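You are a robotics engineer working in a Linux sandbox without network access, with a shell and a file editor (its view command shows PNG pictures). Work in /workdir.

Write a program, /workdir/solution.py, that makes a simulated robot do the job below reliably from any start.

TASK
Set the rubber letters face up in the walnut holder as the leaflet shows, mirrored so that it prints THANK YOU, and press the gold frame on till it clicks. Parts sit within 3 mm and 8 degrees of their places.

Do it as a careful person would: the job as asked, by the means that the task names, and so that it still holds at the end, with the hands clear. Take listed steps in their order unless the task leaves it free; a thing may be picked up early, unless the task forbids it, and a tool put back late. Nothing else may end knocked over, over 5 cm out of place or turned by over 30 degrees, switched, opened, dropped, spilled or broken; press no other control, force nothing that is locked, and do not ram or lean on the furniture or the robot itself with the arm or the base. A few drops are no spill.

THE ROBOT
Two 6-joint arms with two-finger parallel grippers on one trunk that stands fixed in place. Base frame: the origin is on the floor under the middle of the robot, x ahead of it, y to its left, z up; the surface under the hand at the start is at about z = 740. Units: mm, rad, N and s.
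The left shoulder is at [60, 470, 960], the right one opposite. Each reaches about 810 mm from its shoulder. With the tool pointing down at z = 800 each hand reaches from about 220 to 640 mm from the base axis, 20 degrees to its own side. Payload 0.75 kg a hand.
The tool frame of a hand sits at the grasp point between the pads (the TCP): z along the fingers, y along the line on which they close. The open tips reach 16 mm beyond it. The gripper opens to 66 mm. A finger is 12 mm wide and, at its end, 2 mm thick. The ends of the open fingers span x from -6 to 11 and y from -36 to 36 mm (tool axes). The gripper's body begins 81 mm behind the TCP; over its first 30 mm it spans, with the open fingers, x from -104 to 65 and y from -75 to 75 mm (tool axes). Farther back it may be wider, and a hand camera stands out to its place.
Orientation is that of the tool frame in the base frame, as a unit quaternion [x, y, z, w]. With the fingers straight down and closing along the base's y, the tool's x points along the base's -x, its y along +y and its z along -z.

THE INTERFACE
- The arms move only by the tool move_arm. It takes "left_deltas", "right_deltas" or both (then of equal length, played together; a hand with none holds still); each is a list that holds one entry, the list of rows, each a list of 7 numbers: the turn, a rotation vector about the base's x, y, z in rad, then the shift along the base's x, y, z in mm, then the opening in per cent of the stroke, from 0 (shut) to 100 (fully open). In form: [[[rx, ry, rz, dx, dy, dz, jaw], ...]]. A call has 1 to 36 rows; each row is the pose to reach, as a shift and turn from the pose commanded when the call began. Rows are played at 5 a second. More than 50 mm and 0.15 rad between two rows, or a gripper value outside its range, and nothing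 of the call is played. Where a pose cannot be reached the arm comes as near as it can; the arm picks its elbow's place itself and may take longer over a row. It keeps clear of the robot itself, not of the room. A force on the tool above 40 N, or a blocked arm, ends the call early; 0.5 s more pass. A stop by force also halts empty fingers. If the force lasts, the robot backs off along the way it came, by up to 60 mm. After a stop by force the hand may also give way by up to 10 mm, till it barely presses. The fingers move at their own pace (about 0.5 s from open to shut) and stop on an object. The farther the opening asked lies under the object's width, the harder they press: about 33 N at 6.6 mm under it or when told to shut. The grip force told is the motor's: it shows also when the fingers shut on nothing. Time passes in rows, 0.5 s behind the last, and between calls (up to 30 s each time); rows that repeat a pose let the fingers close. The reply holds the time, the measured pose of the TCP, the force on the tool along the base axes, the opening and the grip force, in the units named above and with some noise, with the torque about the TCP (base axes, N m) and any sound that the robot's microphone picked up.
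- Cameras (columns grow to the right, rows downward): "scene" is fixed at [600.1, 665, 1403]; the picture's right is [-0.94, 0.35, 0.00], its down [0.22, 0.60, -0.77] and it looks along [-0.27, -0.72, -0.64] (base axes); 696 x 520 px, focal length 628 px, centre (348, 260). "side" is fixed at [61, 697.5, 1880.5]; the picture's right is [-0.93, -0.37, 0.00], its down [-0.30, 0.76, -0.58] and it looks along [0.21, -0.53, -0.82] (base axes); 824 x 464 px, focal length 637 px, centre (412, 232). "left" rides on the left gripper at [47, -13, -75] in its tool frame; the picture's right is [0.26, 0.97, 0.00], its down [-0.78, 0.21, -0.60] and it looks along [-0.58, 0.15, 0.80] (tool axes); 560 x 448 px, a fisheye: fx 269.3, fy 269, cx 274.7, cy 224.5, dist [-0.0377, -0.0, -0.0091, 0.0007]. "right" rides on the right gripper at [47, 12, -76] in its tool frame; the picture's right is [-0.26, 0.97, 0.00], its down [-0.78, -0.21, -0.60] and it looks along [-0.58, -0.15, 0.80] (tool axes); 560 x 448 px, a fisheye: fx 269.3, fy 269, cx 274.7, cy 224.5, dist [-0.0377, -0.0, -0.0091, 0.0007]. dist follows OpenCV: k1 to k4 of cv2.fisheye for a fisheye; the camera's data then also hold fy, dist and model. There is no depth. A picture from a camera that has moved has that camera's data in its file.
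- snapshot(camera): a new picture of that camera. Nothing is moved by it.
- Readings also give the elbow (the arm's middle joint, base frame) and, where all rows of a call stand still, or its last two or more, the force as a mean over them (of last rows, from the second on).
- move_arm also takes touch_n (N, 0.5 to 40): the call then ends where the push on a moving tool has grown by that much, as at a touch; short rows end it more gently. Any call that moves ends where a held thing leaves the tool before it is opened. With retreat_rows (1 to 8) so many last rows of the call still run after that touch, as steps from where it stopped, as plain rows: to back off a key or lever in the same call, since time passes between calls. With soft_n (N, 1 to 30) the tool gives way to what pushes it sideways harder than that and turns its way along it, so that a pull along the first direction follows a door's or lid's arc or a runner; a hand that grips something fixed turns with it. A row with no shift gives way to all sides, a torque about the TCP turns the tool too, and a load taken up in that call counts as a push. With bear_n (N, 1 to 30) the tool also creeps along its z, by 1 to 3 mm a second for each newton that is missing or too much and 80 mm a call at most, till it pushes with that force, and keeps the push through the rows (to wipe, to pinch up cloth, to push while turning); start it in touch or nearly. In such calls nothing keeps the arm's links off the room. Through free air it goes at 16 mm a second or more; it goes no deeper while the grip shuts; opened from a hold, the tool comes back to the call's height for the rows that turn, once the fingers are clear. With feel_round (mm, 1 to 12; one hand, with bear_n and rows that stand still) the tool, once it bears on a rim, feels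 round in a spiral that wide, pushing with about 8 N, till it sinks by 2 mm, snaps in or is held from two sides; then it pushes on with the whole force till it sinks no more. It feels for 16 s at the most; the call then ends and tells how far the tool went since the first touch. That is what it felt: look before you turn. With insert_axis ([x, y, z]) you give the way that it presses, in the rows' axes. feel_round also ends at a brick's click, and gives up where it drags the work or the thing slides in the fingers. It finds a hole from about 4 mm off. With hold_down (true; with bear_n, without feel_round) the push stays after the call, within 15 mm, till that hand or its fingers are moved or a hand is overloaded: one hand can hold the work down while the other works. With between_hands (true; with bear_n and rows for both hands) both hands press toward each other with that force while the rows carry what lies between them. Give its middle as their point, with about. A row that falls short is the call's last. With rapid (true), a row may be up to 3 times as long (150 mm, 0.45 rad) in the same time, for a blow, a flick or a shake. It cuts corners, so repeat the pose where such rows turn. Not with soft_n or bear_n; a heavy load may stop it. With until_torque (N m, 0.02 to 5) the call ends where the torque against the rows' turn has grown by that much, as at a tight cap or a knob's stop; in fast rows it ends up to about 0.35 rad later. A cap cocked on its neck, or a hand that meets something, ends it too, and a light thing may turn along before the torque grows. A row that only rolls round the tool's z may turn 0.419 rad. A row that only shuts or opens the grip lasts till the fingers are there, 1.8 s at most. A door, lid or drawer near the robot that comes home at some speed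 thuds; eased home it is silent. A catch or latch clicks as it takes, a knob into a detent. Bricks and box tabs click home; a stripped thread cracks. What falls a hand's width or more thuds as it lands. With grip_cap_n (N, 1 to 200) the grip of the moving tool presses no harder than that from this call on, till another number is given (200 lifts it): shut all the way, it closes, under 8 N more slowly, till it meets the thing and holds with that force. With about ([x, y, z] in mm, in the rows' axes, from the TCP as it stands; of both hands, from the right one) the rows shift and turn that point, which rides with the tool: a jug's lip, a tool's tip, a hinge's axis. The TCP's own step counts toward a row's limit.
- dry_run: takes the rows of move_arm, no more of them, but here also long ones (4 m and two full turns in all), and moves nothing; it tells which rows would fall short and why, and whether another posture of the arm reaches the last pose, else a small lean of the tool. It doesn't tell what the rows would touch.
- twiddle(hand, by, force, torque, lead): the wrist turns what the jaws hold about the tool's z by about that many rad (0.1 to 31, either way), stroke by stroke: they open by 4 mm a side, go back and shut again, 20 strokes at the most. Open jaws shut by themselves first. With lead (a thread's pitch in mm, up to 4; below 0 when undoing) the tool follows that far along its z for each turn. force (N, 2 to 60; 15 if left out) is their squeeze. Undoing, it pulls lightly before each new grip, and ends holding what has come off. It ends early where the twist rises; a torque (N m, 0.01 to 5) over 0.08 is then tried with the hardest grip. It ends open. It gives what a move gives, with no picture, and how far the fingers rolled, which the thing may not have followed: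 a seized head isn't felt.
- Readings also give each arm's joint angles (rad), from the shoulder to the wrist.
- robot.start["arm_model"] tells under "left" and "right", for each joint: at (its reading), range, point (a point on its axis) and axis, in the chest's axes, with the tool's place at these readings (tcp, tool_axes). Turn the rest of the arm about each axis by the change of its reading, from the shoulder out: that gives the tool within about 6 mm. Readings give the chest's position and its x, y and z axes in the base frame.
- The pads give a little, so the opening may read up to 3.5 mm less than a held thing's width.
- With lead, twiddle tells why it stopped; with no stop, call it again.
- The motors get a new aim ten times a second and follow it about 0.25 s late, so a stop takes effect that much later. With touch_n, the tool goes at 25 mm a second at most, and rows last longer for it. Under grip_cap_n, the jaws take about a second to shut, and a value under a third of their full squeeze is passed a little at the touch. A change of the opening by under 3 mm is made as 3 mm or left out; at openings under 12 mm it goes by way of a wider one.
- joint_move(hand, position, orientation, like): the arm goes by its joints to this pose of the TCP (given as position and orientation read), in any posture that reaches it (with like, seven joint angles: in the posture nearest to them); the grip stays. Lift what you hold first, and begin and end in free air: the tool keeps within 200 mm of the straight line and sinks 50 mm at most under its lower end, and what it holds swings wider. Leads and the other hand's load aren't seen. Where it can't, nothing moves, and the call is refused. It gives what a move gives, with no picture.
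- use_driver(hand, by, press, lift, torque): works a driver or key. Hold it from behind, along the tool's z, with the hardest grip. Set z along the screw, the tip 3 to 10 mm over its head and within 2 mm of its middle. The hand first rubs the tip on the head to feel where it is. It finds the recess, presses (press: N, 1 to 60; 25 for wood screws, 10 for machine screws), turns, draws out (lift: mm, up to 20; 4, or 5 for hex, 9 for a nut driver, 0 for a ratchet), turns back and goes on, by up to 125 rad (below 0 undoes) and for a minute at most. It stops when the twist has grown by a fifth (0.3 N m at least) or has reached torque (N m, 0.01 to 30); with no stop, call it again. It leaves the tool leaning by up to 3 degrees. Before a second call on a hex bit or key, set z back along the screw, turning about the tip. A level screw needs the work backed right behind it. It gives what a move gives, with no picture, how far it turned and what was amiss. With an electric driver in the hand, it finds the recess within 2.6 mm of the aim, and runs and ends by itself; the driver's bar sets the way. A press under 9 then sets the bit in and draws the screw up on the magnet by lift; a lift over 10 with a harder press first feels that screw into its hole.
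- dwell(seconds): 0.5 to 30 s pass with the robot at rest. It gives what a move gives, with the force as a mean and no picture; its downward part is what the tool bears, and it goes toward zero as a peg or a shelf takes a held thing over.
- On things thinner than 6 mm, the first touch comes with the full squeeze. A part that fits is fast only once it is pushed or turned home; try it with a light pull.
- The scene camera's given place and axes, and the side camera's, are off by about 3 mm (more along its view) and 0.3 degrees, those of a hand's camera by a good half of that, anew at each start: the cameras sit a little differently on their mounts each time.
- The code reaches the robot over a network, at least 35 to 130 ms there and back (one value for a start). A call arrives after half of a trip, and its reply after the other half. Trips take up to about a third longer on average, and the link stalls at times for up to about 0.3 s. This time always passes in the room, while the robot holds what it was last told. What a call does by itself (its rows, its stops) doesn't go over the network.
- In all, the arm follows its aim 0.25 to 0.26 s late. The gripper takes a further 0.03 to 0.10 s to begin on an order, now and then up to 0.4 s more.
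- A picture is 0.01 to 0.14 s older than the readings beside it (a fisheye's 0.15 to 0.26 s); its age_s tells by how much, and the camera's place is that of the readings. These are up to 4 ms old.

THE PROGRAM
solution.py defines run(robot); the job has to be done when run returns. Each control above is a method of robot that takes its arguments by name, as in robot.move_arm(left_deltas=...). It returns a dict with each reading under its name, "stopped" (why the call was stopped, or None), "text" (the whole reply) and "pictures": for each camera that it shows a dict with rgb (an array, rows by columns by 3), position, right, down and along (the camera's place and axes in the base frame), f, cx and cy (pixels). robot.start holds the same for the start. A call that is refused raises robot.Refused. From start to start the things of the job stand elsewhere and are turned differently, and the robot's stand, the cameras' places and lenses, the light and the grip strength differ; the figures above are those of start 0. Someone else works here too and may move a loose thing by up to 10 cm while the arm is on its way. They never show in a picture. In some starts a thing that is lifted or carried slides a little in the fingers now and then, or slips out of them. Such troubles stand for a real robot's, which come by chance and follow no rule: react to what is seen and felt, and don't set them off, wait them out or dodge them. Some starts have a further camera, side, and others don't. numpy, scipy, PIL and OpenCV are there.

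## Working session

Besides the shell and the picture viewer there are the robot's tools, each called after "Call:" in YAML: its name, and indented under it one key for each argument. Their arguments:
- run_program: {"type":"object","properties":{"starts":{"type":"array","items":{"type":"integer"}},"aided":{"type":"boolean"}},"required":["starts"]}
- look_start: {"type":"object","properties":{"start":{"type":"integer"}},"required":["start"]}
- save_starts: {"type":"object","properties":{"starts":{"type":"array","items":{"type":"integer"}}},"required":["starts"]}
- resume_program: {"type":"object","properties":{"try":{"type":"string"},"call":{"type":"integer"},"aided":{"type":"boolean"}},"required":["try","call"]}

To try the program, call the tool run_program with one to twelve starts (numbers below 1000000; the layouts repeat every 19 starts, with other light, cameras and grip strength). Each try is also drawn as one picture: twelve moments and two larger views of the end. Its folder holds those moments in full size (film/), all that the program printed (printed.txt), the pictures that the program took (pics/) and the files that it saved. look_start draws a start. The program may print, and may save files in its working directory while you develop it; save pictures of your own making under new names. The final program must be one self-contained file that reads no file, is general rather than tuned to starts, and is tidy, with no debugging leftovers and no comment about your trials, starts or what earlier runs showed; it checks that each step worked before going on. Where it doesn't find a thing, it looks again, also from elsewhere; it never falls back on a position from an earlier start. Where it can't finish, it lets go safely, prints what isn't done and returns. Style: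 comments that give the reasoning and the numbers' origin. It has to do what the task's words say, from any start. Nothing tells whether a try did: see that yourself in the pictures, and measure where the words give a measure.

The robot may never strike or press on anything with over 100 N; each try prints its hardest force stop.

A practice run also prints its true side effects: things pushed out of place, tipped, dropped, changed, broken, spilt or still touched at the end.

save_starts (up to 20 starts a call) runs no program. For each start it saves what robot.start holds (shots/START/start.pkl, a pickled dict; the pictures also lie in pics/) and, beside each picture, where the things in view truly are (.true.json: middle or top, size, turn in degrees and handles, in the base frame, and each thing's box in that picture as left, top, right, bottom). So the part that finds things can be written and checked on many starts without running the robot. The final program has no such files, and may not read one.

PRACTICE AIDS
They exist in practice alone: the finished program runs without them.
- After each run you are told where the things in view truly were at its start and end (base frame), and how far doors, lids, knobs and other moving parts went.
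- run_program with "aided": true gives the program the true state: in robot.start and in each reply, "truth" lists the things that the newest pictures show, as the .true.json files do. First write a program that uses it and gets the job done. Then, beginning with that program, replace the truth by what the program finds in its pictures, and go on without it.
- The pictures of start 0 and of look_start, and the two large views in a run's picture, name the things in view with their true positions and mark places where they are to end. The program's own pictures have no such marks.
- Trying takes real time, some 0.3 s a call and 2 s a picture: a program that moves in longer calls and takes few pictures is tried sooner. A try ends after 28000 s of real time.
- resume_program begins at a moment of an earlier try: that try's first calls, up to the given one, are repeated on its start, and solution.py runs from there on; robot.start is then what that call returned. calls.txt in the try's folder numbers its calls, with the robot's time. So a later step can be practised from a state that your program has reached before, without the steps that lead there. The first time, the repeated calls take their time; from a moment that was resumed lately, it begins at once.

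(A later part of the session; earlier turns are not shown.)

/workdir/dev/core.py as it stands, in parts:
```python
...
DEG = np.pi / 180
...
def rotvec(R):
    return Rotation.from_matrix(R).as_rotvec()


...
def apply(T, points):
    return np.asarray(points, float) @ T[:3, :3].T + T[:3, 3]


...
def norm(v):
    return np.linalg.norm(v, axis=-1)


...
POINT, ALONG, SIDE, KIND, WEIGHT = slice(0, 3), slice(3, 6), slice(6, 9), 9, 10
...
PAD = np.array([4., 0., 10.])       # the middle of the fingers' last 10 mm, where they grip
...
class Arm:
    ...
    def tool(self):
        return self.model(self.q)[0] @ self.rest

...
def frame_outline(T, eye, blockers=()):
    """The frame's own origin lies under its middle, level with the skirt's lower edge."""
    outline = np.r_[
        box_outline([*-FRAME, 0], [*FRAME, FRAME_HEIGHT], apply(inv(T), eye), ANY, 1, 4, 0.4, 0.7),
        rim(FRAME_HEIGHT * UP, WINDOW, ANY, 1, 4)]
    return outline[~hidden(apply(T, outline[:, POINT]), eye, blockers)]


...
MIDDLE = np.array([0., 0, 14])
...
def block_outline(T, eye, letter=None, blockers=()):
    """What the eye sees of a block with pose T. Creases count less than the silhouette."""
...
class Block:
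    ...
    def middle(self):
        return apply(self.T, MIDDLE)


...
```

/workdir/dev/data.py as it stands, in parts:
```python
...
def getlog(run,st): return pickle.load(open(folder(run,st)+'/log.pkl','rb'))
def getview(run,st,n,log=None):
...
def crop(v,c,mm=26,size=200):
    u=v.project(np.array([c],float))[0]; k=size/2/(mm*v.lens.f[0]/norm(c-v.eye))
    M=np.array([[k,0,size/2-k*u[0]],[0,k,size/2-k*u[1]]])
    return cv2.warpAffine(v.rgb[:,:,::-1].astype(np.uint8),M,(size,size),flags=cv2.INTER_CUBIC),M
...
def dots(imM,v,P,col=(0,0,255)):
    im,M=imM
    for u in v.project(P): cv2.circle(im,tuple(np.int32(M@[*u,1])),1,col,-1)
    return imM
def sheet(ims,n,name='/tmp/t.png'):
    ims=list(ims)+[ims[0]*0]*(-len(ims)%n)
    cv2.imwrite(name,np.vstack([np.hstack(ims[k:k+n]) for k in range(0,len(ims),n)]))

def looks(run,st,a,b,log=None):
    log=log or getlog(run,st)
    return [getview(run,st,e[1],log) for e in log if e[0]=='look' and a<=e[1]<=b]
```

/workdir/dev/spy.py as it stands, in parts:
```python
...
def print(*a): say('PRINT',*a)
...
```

```bash
cd /workdir/dev; grep -v "look .* placed" ../runs/016_start10/out.txt | head -30 | cut -c1-200; echo; grep -v "look .* placed" ../runs/016_start13/out.txt | grep -A22 -m1 "holder \[\]" | cut -c1-200
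```

```text
30      lying [19, 22, 28] [-145.  188.   11.] 1.19 None [-144.  191.    9.] z[-1.0, 0.1, 0.0] yaw163
30      lying [28, 30, 13] [  77. -286.   11.] 0.99 None [  73. -289.    9.] z[-0.58, -0.81, 0.02] yaw-166
30 scene 21s views 10 seated [] frame [85.2  0.  10.2] leaflet [173.7   9.1] doubt [] | A N Y K leaf T O None:[-144.  191.    9.] z[-1.0, 0.1, 0.0] yaw163 None:[  73. -289.    9.] z[-0.58, -0.81, 0.02
30 plan T [-103.  225.   25.] z[-0.0, 0.0, 1.0] yaw-78 1s holds 41 -> left w18 tilts 0 0 cost 0.3 [-92.  20.  24.] z[0.0, 0.0, 1.0] yaw-30
36   picked: calls 6 grip [-1.8  0.  -1.6] [-0.  0. -0.] w 16.8
38   load [0.2 0.7 2.4] [-0.6  1.3 -0.1]
42 plan T [-93.  20.  24.] z[-0.0, 0.0, 1.0] yaw-30 0s holds 74 -> right w18 tilts 0 0 cost 0.1 SEAT
48   picked: calls 6 grip [-0.5 -0.  -1.4] [-0.   0.1  0. ] w 17.0
50   load [-0.3 -0.2 -0.3] [-0.9  0.7  0.2]
52   load [ 0.1 -0.2 -0.2] [-0.8  0.  -0. ]
57   feed True calls 5 at [-0.7 -1.2  5.7] F [-0.2 -1.4  4.3]
70      look left NOT PLACED 0.0
70      lying [70, 65, 67] [-143.8  191.4    8.8] 1.22 None [-143.  192.    9.] z[-0.99, 0.12, -0.0] yaw59
76      look right NOT PLACED 0.0
78      lying [76, 78, 73] [  72.8 -289.2    9.3] 1.04 None [  73. -289.   10.] z[-0.58, -0.81, 0.01] yaw-66
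78 plan None [-143.  192.    9.] z[-0.99, 0.12, -0.0] yaw59 1s holds 10 -> left w24 tilts 9 9 cost 1.7 [-92.  20.  19.] z[-1.0, 0.0, 0.0] yaw180
84      shut on 22.8
84   picked: calls 6 grip [ 0.4 -0.  -0.8] [-0.  -0.1 -0. ] w 22.8
86   load [0.3 0.4 0.2] [ 0.  -0.1 -0.4]
98      lying [96, 93, 98] [-91.5  19.2  19.3] 1.36 None [-91.  18.  19.] z[-1.0, 0.01, -0.0] yaw-162
98 plan None [  73. -289.   10.] z[-0.58, -0.81, 0.01] yaw-66 0s holds 0
98 plan None [  73. -289.   10.] z[-0.58, -0.81, 0.01] yaw-66 1s holds 8 -> right w24 tilts 10 9 cost 2.9 [-92. -40.  19.] z[-1.0, 0.0, 0.0] yaw180
111 PRINT Looking again: the fingers do not get hold of a part.
134      lying [121, 123, 130] [  74. -286.   11.] 1.04 None [  73. -289.   10.] z[-0.6, -0.8, 0.1] yaw-120
134      lying [128, 115, 117] [-91.  14.  21.] 1.30 None [-91.  18.  19.] z[-1.0, 0.01, 0.01] yaw142
134 scene 12s views 10 seated [0] frame [86.1  0.3  9.7] leaflet [173.7   9.1] doubt [] | A Y leaf K N O None:[  73. -289.   10.] z[-0.6, -0.8, 0.1] yaw-120 None:[-91.  18.  19.] z[-1.0, 0.01, 0.01] y
143      lying [137, 143, 140] [  72.8 -289.3   10.1] 1.15 None [  73. -290.    9.] z[-0.58, -0.82, 0.01] yaw-63
149      lying [145, 149, 147] [-90.8  18.4  19.5] 1.48 None [-91.  18.  19.] z[-1.0, 0.0, -0.01] yaw160
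149 plan None [  73. -290.    9.] z[-0.58, -0.82, 0.01] yaw-63 0s holds 0
149 plan None [  73. -290.    9.] z[-0.58, -0.82, 0.01] yaw-63 1s holds 7 -> right w24 tilts 1 0 cost 2.6 [-92. -40.  19.] z[-1.0, 0.0, 0.0] yaw180

325 holder [] (array([ 55.7, -56. ,  10.8]), inf)
325 PRINT Looking again: no grip fits the frame.
349 scene 2s views 10 seated [0, 1, 2, 3, 4, 5, 6, 7, 8] frame [ 55.6 -55.7  10.9] leaflet [155.   45.4] doubt [] | 
349 PRINT Looking again: no grip fits the frame.
353      look right NOT PLACED 0.0
374 scene 2s views 9 seated [0, 1, 2, 3, 4, 5, 6, 7, 8] frame [ 55.8 -55.8  10.7] leaflet [155.   45.4] doubt [] | 
374 PRINT Looking again: no grip fits the frame.
400 scene 3s views 10 seated [0, 1, 2, 3, 4, 5, 6, 7, 8] frame [ 55.9 -56.1  10.2] leaflet [155.   45.4] doubt [] | 
400 PRINT Looking again: no grip fits the frame.
416      look left NOT PLACED 0.0
424      lying [413, 404, 406] [ -1. -94.  51.] 0.82 None [ -4. -90.  56.] z[-0.08, 0.37, 0.92] yaw85
424      lying [424, 418, 404] [-4. 92. 51.] 0.91 None [-4. 87. 49.] z[0.1, -1.0, 0.01] yaw-140
424      lying [404, 413, 406] [  2. -67.  51.] 0.71 None [ -5. -67.  52.] z[-0.2, -0.98, 0.0] yaw-11
424      lying [410, 413, 406] [  68. -262.   21.] 0.33 None [  66. -248.   26.] z[-0.2, -0.57, -0.79] yaw-89
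424      lying [420, 418, 410] [ -7. 317.  11.] 0.39 None [-12. 319.  12.] z[0.0, -0.0, -1.0] yaw165
424 scene 24s views 9 seated [2, 3, 4, 5, 6] frame False leaflet [155.   45.4] doubt [[-1.0, -94.0], [2.0, -67.0], [68.0, -262.0], [-7.0, 317.0], [185.0, -166.0]] | None:[-4. 87. 49.] z[0.1, -1.0, 0.0
431      lying [426, 431, 429] [-3.6 86.9 48.6] 0.75 None [-0. 86. 48.] z[-0.02, -1.0, 0.0] yaw180
452      lying [447, 452, 450] [  68. -262.   21.] 0.32 None [  65. -263.   22.] z[0.01, -0.0, -1.0] yaw75
461      look left NOT PLACED 0.0
461      lying [455, 461, 458] [ -7. 317.  11.] 0.32 None [-16. 327.  16.] z[-0.08, -0.34, -0.94] yaw89
466      look right NOT PLACED 0.0
468      look right NOT PLACED 0.0
468 PRINT Looking again: O is nowhere to be seen.
```

```bash
cd /workdir/dev; cat > t1.py <<'E'
from data import *
log=getlog('016',10)
ims=[]
for e in log:
    if 99<=e[1]<=111:
        if e[0]=='play': print(e[1],'play pad',apply(e[7],PAD).round(1),e[8])
        if e[0]=='jaw': print(e[1],'jaw',apply(e[3],PAD).round(1),e[4])
        if e[0]=='look': print(e[1],'look',e[6],'axes y',e[4][:3,1].round(2),'z',e[4][:3,2].round(2))
for v in looks('016',10,73,111,log):
    b=[b for b in v.scene.blocks if b.middle[1]<-280]
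    if not b or norm(v.eye-b[0].middle)>190: continue
    T=b[0].T; im=crop(v,apply(T,MIDDLE),50,400); dots(im,v,apply(T,block_outline(T,v.eye)[:,POINT])); ims.append(im[0])
print(v.truth['letter h block'],T.round(2))
sheet(ims[:8],4)
E
python3 t1.py
```

```text
99 play pad [  74.6 -284.4   38. ] [-0.1, 1.3, 3.4]
100 look True axes y [-0.81  0.58 -0.02] z [-0.08 -0.14 -0.99]
101 play pad [  76.5 -284.3   18.2] [-2.1, -0.3, 16.4]
102 play pad [  76.  -286.7   41.9] [7.5, 3.6, -3.6]
103 look True axes y [-0.81  0.58 -0.  ] z [-0.09 -0.13 -0.99]
104 play pad [  76.4 -285.8   17.6] [-6.9, -3.0, 17.1]
105 play pad [  76.3 -285.1   42.6] [1.0, 0.2, -6.2]
106 look True axes y [-0.82  0.58  0.  ] z [-0.08 -0.12 -0.99]
107 play pad [  76.5 -284.4   16.9] [0.8, 0.5, 20.6]
108 play pad [  77.3 -284.6   41.3] [10.8, 4.8, -5.0]
109 look True axes y [-0.82  0.57 -0.  ] z [-0.05 -0.08 -1.  ]
110 play pad [  76.8 -286.4   16.8] [-1.4, -0.1, 20.8]
111 play pad [  78.2 -285.3   38.4] [-1.3, -0.5, -6.0]
{'name': 'letter h block', 'centre': [493.0, -303.0, 749.0], 'size': [18.0, 24.0, 28.0], 'yaw': -125.0, 'tilt': 90, 'foot_top_z': [740.0, 758.0]} [[   0.01    0.81   -0.58   81.  ]
 [  -0.02   -0.58   -0.81 -277.23]
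 [  -1.      0.02    0.01    9.62]
 [   0.      0.      0.      1.  ]]
```

View /tmp/t.png

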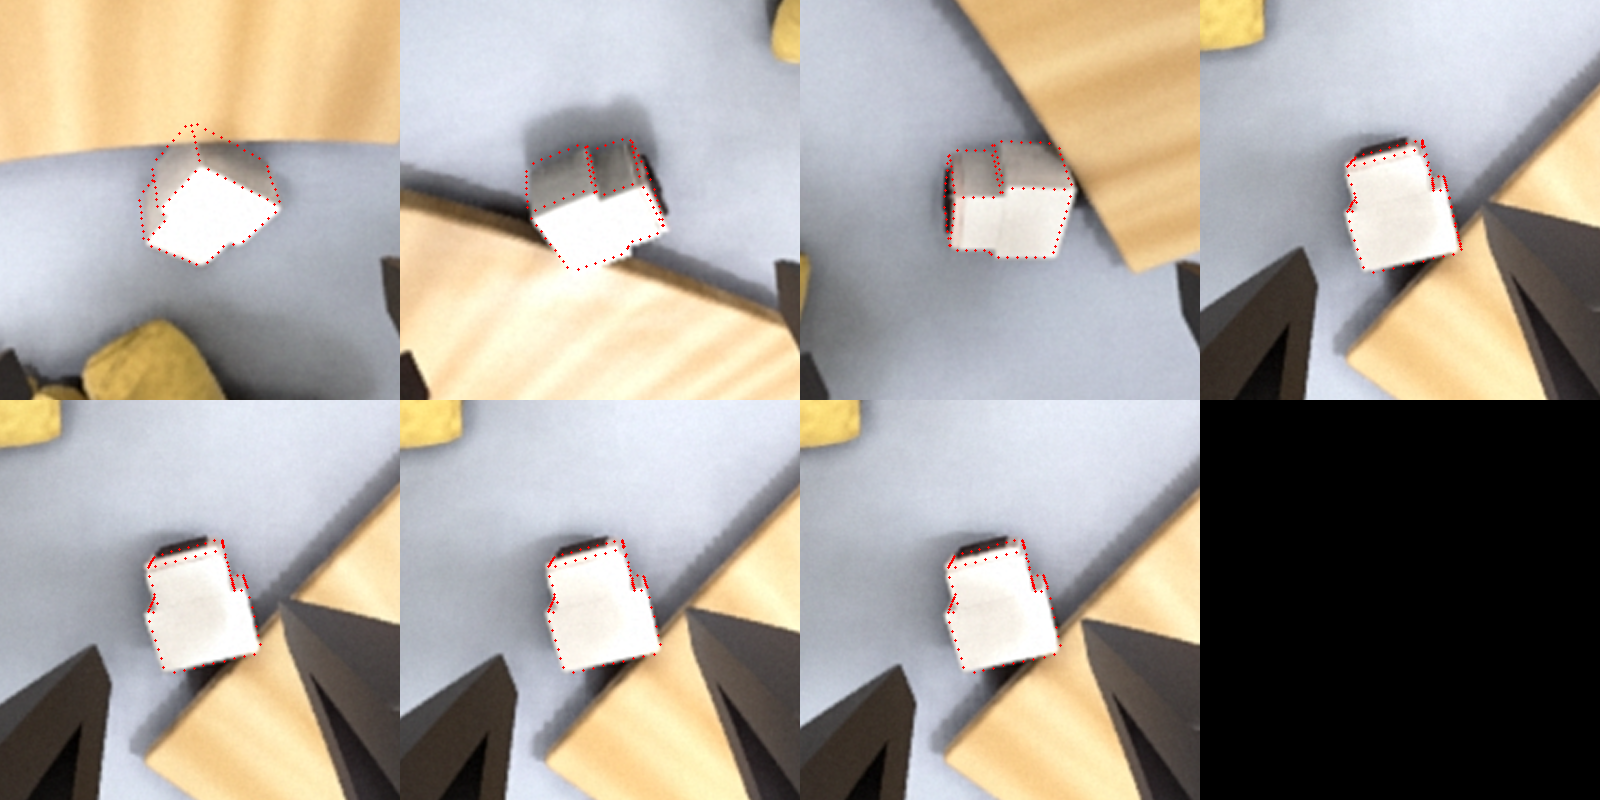

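```bash
cd /workdir/dev; cat > t1.py <<'E'
from data import *
ims=[]
for st,n in ((3,386),(3,397),(3,408),(8,328),(11,285),(14,401),(18,330),(8,317)):
    log=getlog('016',st); v=getview('016',st,n,log)
    nxt=[e for e in log if e[0]=='look' and e[1]>n][0]
    T=v.tool@nxt[8]; e=np.sign((v.tool[:3,0]@[0,-1,0]))
    print(st,n,v.hand,'near end',e,'pitch',rotvec(T[:3,:3])[0]/DEG)
    for p in log:
        if p[0]=='play' and n-8<p[1]<n:
            P=p[7]@v.G; print('   ',p[1],apply(P,[0,0,0]).round(1),(rotvec(P[:3,:3])/DEG).round(1),p[8])
    im=crop(v,np.array([0,e*100,52.]),30,400); dots(im,v,apply(T,frame_outline(T,v.eye)[:,POINT])); ims.append(im[0])
sheet(ims,4)
E
python3 t1.py
```

```text
3 386 left near end -1.0 pitch -2.817968945154345
    379 [-0.5  2.  52.6] [-2.7 -0.  -0.2] [11.0, -11.3, -4.6]
    380 [-0.   3.5 51.8] [-2.5 -0.  -0. ] [10.5, -10.8, -5.5]
    381 [-0.1  3.9 51.5] [-2.5 -0.  -0. ] [7.0, -7.4, -4.6]
    382 [ 0.   3.8 51.7] [-2.5 -0.1 -0. ] [6.5, -5.5, -3.4]
    383 [ 0.2  4.8 39. ] [-2.5  0.3 -0.1] [2.6, -2.5, 2.8]
    384 [ 0.2  2.7 38.9] [-3.2  0.1 -0.1] [1.5, -0.7, 3.2]
    385 [ 1.2  0.4 35.5] [-0.8 -0.1  0.1] [-6.6, 8.1, 8.0]
3 397 left near end -1.0 pitch 2.810342569752079
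    390 [-0.7 -2.  49.6] [ 3.4 -0.  -0.1] [-10.4, 11.4, -0.1]
    391 [ 1.6 -2.8 49.1] [ 3.3 -0.4  0.4] [-3.9, 4.4, 0.8]
    392 [-0.  -2.6 49.1] [ 3.3 -0.1 -0.1] [-5.6, 5.9, -0.4]
    393 [-0.1 -2.6 49. ] [ 3.3 -0.1 -0.1] [0.3, -1.8, 0.5]
    394 [-0.6 -1.9 39.9] [ 3.6  0.1 -0. ] [1.4, -2.3, 2.2]
    395 [-0.7 -1.5 39.3] [ 3.8 -0.1 -0. ] [8.8, -10.0, 2.2]
    396 [ 0.1 -3.3 37.9] [ 0.7 -0.7 -0.1] [9.0, -9.6, -1.6]
3 408 left near end -1.0 pitch -3.014289585353791
    401 [-0.8  1.5 52.7] [-2.7 -0.1  0.2] [11.0, -10.7, -4.5]
    402 [ 1.1  4.2 52.3] [-2.4 -0.5  0. ] [11.4, -10.5, -4.0]
    403 [ 0.6  3.1 52.4] [-2.7 -0.3  0.1] [4.9, -4.4, -5.0]
    404 [ 0.6  3.1 52.5] [-2.7 -0.3  0.1] [5.8, -5.8, -5.3]
    405 [ 0.7  3.9 38.9] [-2.5 -0.5 -0.1] [2.0, -2.1, 4.6]
    406 [ 0.1  1.5 38.9] [-3.2 -0.3 -0.2] [-0.7, 0.9, 3.2]
    407 [ 0.6 -1.5 36.3] [-0.9 -0.7 -0.2] [-9.4, 10.1, 8.1]
8 328 right near end -1.0 pitch 2.839502720667653
    321 [-1.6 -1.6 51.9] [ 3.  -0.  -0.1] [11.7, 9.2, -4.4]
    322 [ 1.2 -1.4 52.4] [ 3.2 -0.6 -0.3] [9.7, 6.7, -3.9]
    323 [ 0.3 -2.3 52.2] [ 3.1 -0.6 -0.2] [11.8, 9.8, -4.9]
    324 [ 0.2 -2.6 52.2] [ 3.  -0.6 -0.2] [4.5, 4.3, -4.8]
    325 [ 0.  -4.6 39.3] [ 3.1 -0.3 -0.1] [1.1, 0.2, 2.8]
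    326 [-0.2 -1.6 38.9] [ 4.  -0.3 -0. ] [1.1, -0.4, 2.3]
    327 [ 1.3 -0.3 36.5] [ 1.5 -0.7 -0.1] [-12.8, -10.8, 9.4]
11 285 left near end -1.0 pitch -2.7604840835010913
    278 [-0.   1.5 51.9] [-2.9 -0.  -0. ] [9.9, -13.2, -3.7]
    279 [-1.5  4.5 50.6] [-2.5  0.1  0.2] [8.3, -12.4, -4.9]
    280 [-0.3  3.7 51. ] [-2.8 -0.1 -0. ] [0.4, -2.5, -5.5]
    281 [ 0.8  2.4 51.6] [-3.2 -0.4  0. ] [6.6, -8.9, -4.7]
    282 [ 0.4  2.4 42. ] [-3.4 -0.4  0. ] [1.3, -1.3, 4.8]
    283 [ 0.4 -0.4 40.5] [-4.1 -0.4 -0. ] [-1.4, 1.0, 2.9]
    284 [ 0.7 -1.4 37.8] [-1.5 -0.3  0.1] [-10.4, 16.7, 9.2]
14 401 left near end 1.0 pitch -3.1461413170869976
    394 [ 0.3  1.5 52.3] [-2.6  0.1  0.1] [10.6, -11.0, -3.1]
    395 [-1.   4.4 51.3] [-2.2  0.3 -0.4] [8.2, -9.3, -5.8]
    396 [-0.5  3.9 51.8] [-2.4  0.1 -0.2] [8.9, -7.9, -5.2]
    397 [-0.5  3.9 51.9] [-2.4  0.1 -0.2] [8.5, -9.1, -3.7]
    398 [-0.4  4.7 39.7] [-2.5  0.3 -0.3] [3.1, -2.3, 2.8]
    399 [-0.4  3.1 38.2] [-3.1  0.5 -0.3] [-4.4, 4.5, 2.8]
    400 [ 0.7  0.8 37.1] [-0.7  0.4 -0.1] [-12.6, 14.6, 11.9]
18 330 right near end -1.0 pitch -2.570832338744228
    323 [-1.3  1.1 49.8] [-3.2  0.3 -0.1] [-11.3, -7.8, 0.0]
    324 [ 0.9  2.8 50.2] [-2.8 -0.3 -0.1] [-1.2, -0.1, 2.3]
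    325 [-0.1  2.4 50.4] [-3.  -0.1 -0.1] [-11.1, -7.8, 0.4]
    326 [-0.2  2.4 50.5] [-2.9 -0.2  0.4] [-1.9, -1.2, 1.6]
    327 [ 0.1  2.2 41.4] [-2.9 -0.4  0. ] [3.5, 1.4, 3.4]
    328 [-0.3 -1.2 37.6] [-3.7 -0.1 -0.1] [1.6, 0.2, 3.2]
    329 [ 1.4  1.3 36.8] [-0.3 -0.3  0.1] [-0.4, -0.9, 11.9]
8 317 right near end -1.0 pitch 0.2426850186508013
    310 [-1.1  2.3 50.1] [-2.9  0.3 -0.2] [-11.3, -9.0, -0.2]
    311 [ 0.1  2.9 50.2] [-2.8 -0.1  0.1] [-10.6, -7.1, 0.5]
    312 [ 0.7  3.4 50.1] [-2.8 -0.2  0.1] [-0.4, -0.9, 2.1]
    313 [-0.5  2.5 49.7] [-3.1  0.1  0.1] [-11.7, -9.0, 0.4]
    314 [-1.1  3.  41.8] [-3.   0.3 -0.2] [-0.2, -0.6, 3.5]
    315 [-1.1 -1.3 39.9] [-4.2  0.2 -0.4] [1.3, -0.1, 3.3]
    316 [ 0.3 -0.6 36.3] [-0.8 -0.4 -0.2] [9.1, 8.7, -3.3]
```

View /tmp/t.png

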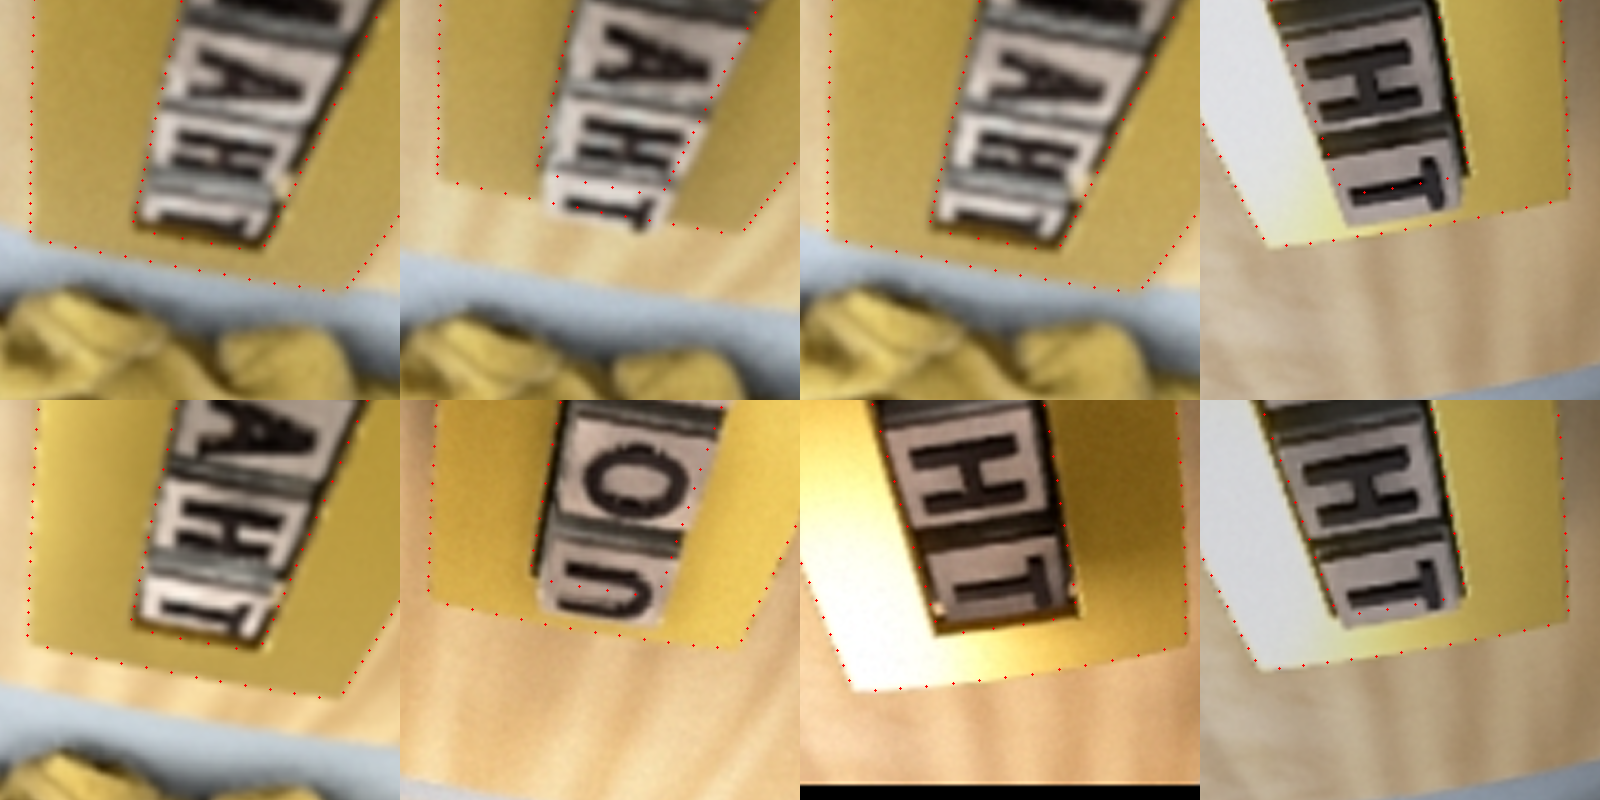

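```bash
cd /workdir/dev && wc -l src/*.py && cat src/p9_plan.py
```

```text
  131 src/p1_geometry.py
  329 src/p2_fit.py
  136 src/p3_hand.py
  235 src/p4_arm.py
  133 src/p5_ground.py
  117 src/p6_blocks.py
  206 src/p7_find.py
  152 src/p8_scene.py
  179 src/p9_plan.py
  485 src/pa_job.py
 2103 total
# ---------------------------------------------------------------- planning

DOWN = np.diag([-1., 1, -1])        # the tool pointing straight down
TIPS = np.array([[-1, 0, 15.7], [10, 0, 15.7]])
HOVER = 28.                         # the hand looks from this far above a grip
MOST_TILT = 56 * DEG                # beyond it, the gripper's body meets the table


class Grip:
    """A way to hold a thing: the tool's pose in the thing's frame, and the width held.
    The fingers close along `across`, tilted about it from the thing's own downward."""

    def __init__(self, across, side, tilt, point, width):
        z, y = rot(np.multiply(across, tilt)) @ -UP, np.multiply(across, side)
        R = np.c_[np.cross(y, z), y, z]
        self.tool = pose(R, point - R @ PAD - 2 * z)    # the tips pass the point by 3.7 mm
        self.tilt, self.width = abs(tilt), width
        self.opening = min(width + 14, STROKE)


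def top_grip(across, side, tilt, point, width):
    """A grip whose lowest fingertip, not its pads' middle, is as high as the point."""
    grip = Grip(across, side, tilt, np.array(point, float), width)
    grip.tool[2, 3] += point[2] - apply(grip.tool, TIPS)[:, 2].min()
    return grip


# Only the head, across the holder, can be held while a block goes into its pocket. The
# tips stay 3.5 mm above the foot's shoulders, or the board, as the arm may land 3 mm low.
LEANS = [(side, tilt * DEG) for side in (1, -1) for tilt in range(-48, 49, 8)]
HEAD_GRIPS = [top_grip([0, 1, 0], *lean, [0, 0, FOOT[1, 2] + 3.5], 18.) for lean in LEANS]
BLOCK_GRIPS = HEAD_GRIPS + [
    Grip(across, side, tilt * DEG, height * UP, width)
    for across, height, width in (([1, 0, 0], 14, 18.), ([0, 1, 0], 9, 24.))
    for side in (1, -1) for tilt in range(-180, 180, 9)]

# The frame is held across its skirt, and pressed by a fingertip on each of its rails.
FRAME_GRIPS = [top_grip([1, 0, 0], *lean, [0, y, 3.5], 2 * FRAME[0])
               for lean in LEANS for y in range(-60, 61, 15)]
PRESS_OPENING = FRAME[0] + WINDOW[0] - 3
PRESS_POSES = [FRAME_SEAT @ top_grip([1, 0, 0], *lean, FRAME_HEIGHT * UP, 0).tool
               for lean in LEANS]


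def back_way(tool):
    """The way up that is square to the fingers' closing line."""
    return unit(UP - tool[2, 1] * tool[:3, 1])


def effort(arm, tool, opening, solids, squeeze=0.):
    """How awkward a tool pose is for the arm; infinite if it cannot come down onto it."""
    tilt = np.arccos(np.clip(-tool[2, 2], -1, 1))
    above = shifted(tool, back_way(tool) * HOVER)
    if tilt > MOST_TILT or not (arm.reaches(tool, 0.05) and arm.reaches(above, 0.03)):
        return np.inf
    gap = clearance(tool, opening, solids) + squeeze
    if gap < 0 or clearance(above, opening, solids) + squeeze < 0:
        return np.inf
    q = arm.joints(tool)
    return ((tilt / 0.7) ** 2 + ramp(gap, 3, 0) + ramp(q[2], 0.9, 0.5) + ramp(q[4], 0.7, 0.3)
            + ramp(abs(q[5]), 2.5, 3) + ramp(abs(q[3]), 1, 1.5))


class Hop:
    """One pick and place: the arm, its grip, and the pose that the thing is to get."""

    def __init__(self, cost, arm, grip, target, final):
        self.cost, self.arm, self.grip, self.target, self.final = cost, arm, grip, target, final


def cheapest(hops):
    hop = min(hops, key=lambda hop: hop.cost, default=None)
    return hop if hop and hop.cost < np.inf else None


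class Planner:
    """Finds the next hop for a block. Chance has a small say in the costs, so that a
    hop that failed is not simply repeated."""

    def __init__(self, scene, arms, block, squeeze=0.):
        self.scene, self.arms, self.block, self.squeeze = scene, arms, block, squeeze
        self.solids = scene.solids(block)
        self.holds = sorted(self.ways_to_hold(block.T, BLOCK_GRIPS), key=lambda hold: hold[0])

    def effort(self, arm, T, grip):
        return effort(arm, T @ grip.tool, grip.opening, self.solids, self.squeeze)

    def ways_to_hold(self, T, grips):
        ways = [(self.effort(arm, T, grip) + 0.2 * RNG.random(), arm, grip)
                for arm in self.arms for grip in grips]
        return [way for way in ways if way[0] < np.inf]

    def seatings(self):
        """The ways in which the block can be held in its pocket; they count double."""
        T = seat(LETTERS.index(self.block.letter))
        return [Hop(2 * cost, arm, grip, target, True)
                for target in ([T, T @ HALF_TURN] if self.block.letter in EITHER_WAY else [T])
                for cost, arm, grip in self.ways_to_hold(target, HEAD_GRIPS)]

    def direct(self, T):
        return cheapest(Hop(hop.cost + self.effort(hop.arm, T, hop.grip), hop.arm, hop.grip,
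                            hop.target, True) for hop in self.seatings)

    def free_spots(self, count=6):
        """Free places on the board, best where both arms reach: midway between them."""
        middle = self.arms[0].base[1, 3]
        spots = grid([-92., -72, -56], np.arange(-240., 241, 20), [BOARD_TOP])
        room = distances(spots + 10 * UP, [HOLDER_BOX] + self.scene.things(self.block))
        cost = (np.abs(spots[:, 1] - middle) / 60 + (spots[:, 0] + 92) / 60
                + 2 * ramp(room, 45, 25) + 0.2 * RNG.random(len(spots)))
        chosen = []
        for i in np.argsort(cost):
            if room[i] > 25 and all(norm(spots[i] - spot) > 35 for _, spot in chosen):
                chosen.append((cost[i], spots[i]))
        return chosen[:count] + chosen[count::3]

    def via(self, tilts, onward):
        """The best hop to a free spot, to rest there with one of these tilts; `onward`
        tells what it costs to go on from such a pose. Let go with a lean of up to 18
        degrees, half of what would tip it over, a block rocks into its rest."""
        best = None
        for spot_cost, spot in self.free_spots():
            for R in (rz(yaw * DEG) @ tilt for tilt in tilts for yaw in range(0, 360, 30)):
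                options = [(cost + (lean / 14) ** 2 + (angle(-UP, leaning @ grip.tool[:3, 2]) / 0.7) ** 2,
                            cost + (lean / 14) ** 2, arm, grip, leaning)
                           for cost, arm, grip in self.holds if abs(R[2] @ grip.tool[:3, 1]) < 0.1
                           for lean in (0, -9, 9, -18, 18)
                           for leaning in [R @ rot(grip.tool[:3, 1] * lean * DEG)]]
                rest = None
                for least, cost, arm, grip, leaning in sorted(options, key=lambda o: o[0])[:40]:
                    if best and spot_cost + least + (rest or 0) > best.cost:
                        break
                    T = pose(leaning, set_down(leaning, spot[None], [BOARD_BOX])[0])
                    cost += self.effort(arm, T, grip)
                    if cost < np.inf:
                        if rest is None:
                            rest = onward(pose(R, set_down(R, spot[None], [BOARD_BOX])[0]))
                        best = cheapest([Hop(spot_cost + cost + rest, arm, grip, T, False),
                                         *([best] if best else [])])
                        if rest == np.inf:
                            break
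        return best

    def next_hop(self):
        """Into the pocket if that can be done; else onto a spot from which it can; else
        upright to where both arms reach; else onto its side, ready to be stood up; else
        out into the open as it is."""
        def to_pocket(T):
            hop = self.direct(T)
            return hop.cost if hop else np.inf

        def to_upright(T):
            return min((way[0] for way in self.ways_to_hold(
                T, [grip for grip in BLOCK_GRIPS if 35 * DEG < grip.tilt < 50 * DEG])), default=np.inf)

        hop = None
        if self.block.letter:
            hop = self.direct(self.block.T)
            if hop is None or hop.cost > 4:
                other = self.via(RESTING[:1], to_pocket)
                if other and (hop is None or other.cost + 2 < hop.cost):
                    hop = other
        sides = [turn(way * np.pi / 2) for turn in (rx, ry) for way in (1, -1)]
        return (hop or self.via(RESTING[:1], lambda T: 0) or self.via(sides, to_upright)
                or self.via([RESTING[1], *sides], lambda T: 0))


def viewpoints(arm, point, distance, solids):
    """Tool poses whose camera has the point at this distance, just above the fingers
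    in its picture, each with the direction in which it sees the point."""
    ray = arm.mount[:3, :3] @ [0, -np.sin(22 * DEG), np.cos(22 * DEG)]
    found = []
    for R in (rz(yaw * DEG) @ ry(tilt * DEG) @ DOWN
              for yaw in range(0, 360, 15) for tilt in (0, -14, -28)):
        tool = pose(R, point - R @ (ray * distance + arm.mount[:3, 3]))
        if arm.reaches(tool, 0.15) and clearance(tool, STROKE, solids) > 12:
            found.append((tool, R @ ray))
    return found
```

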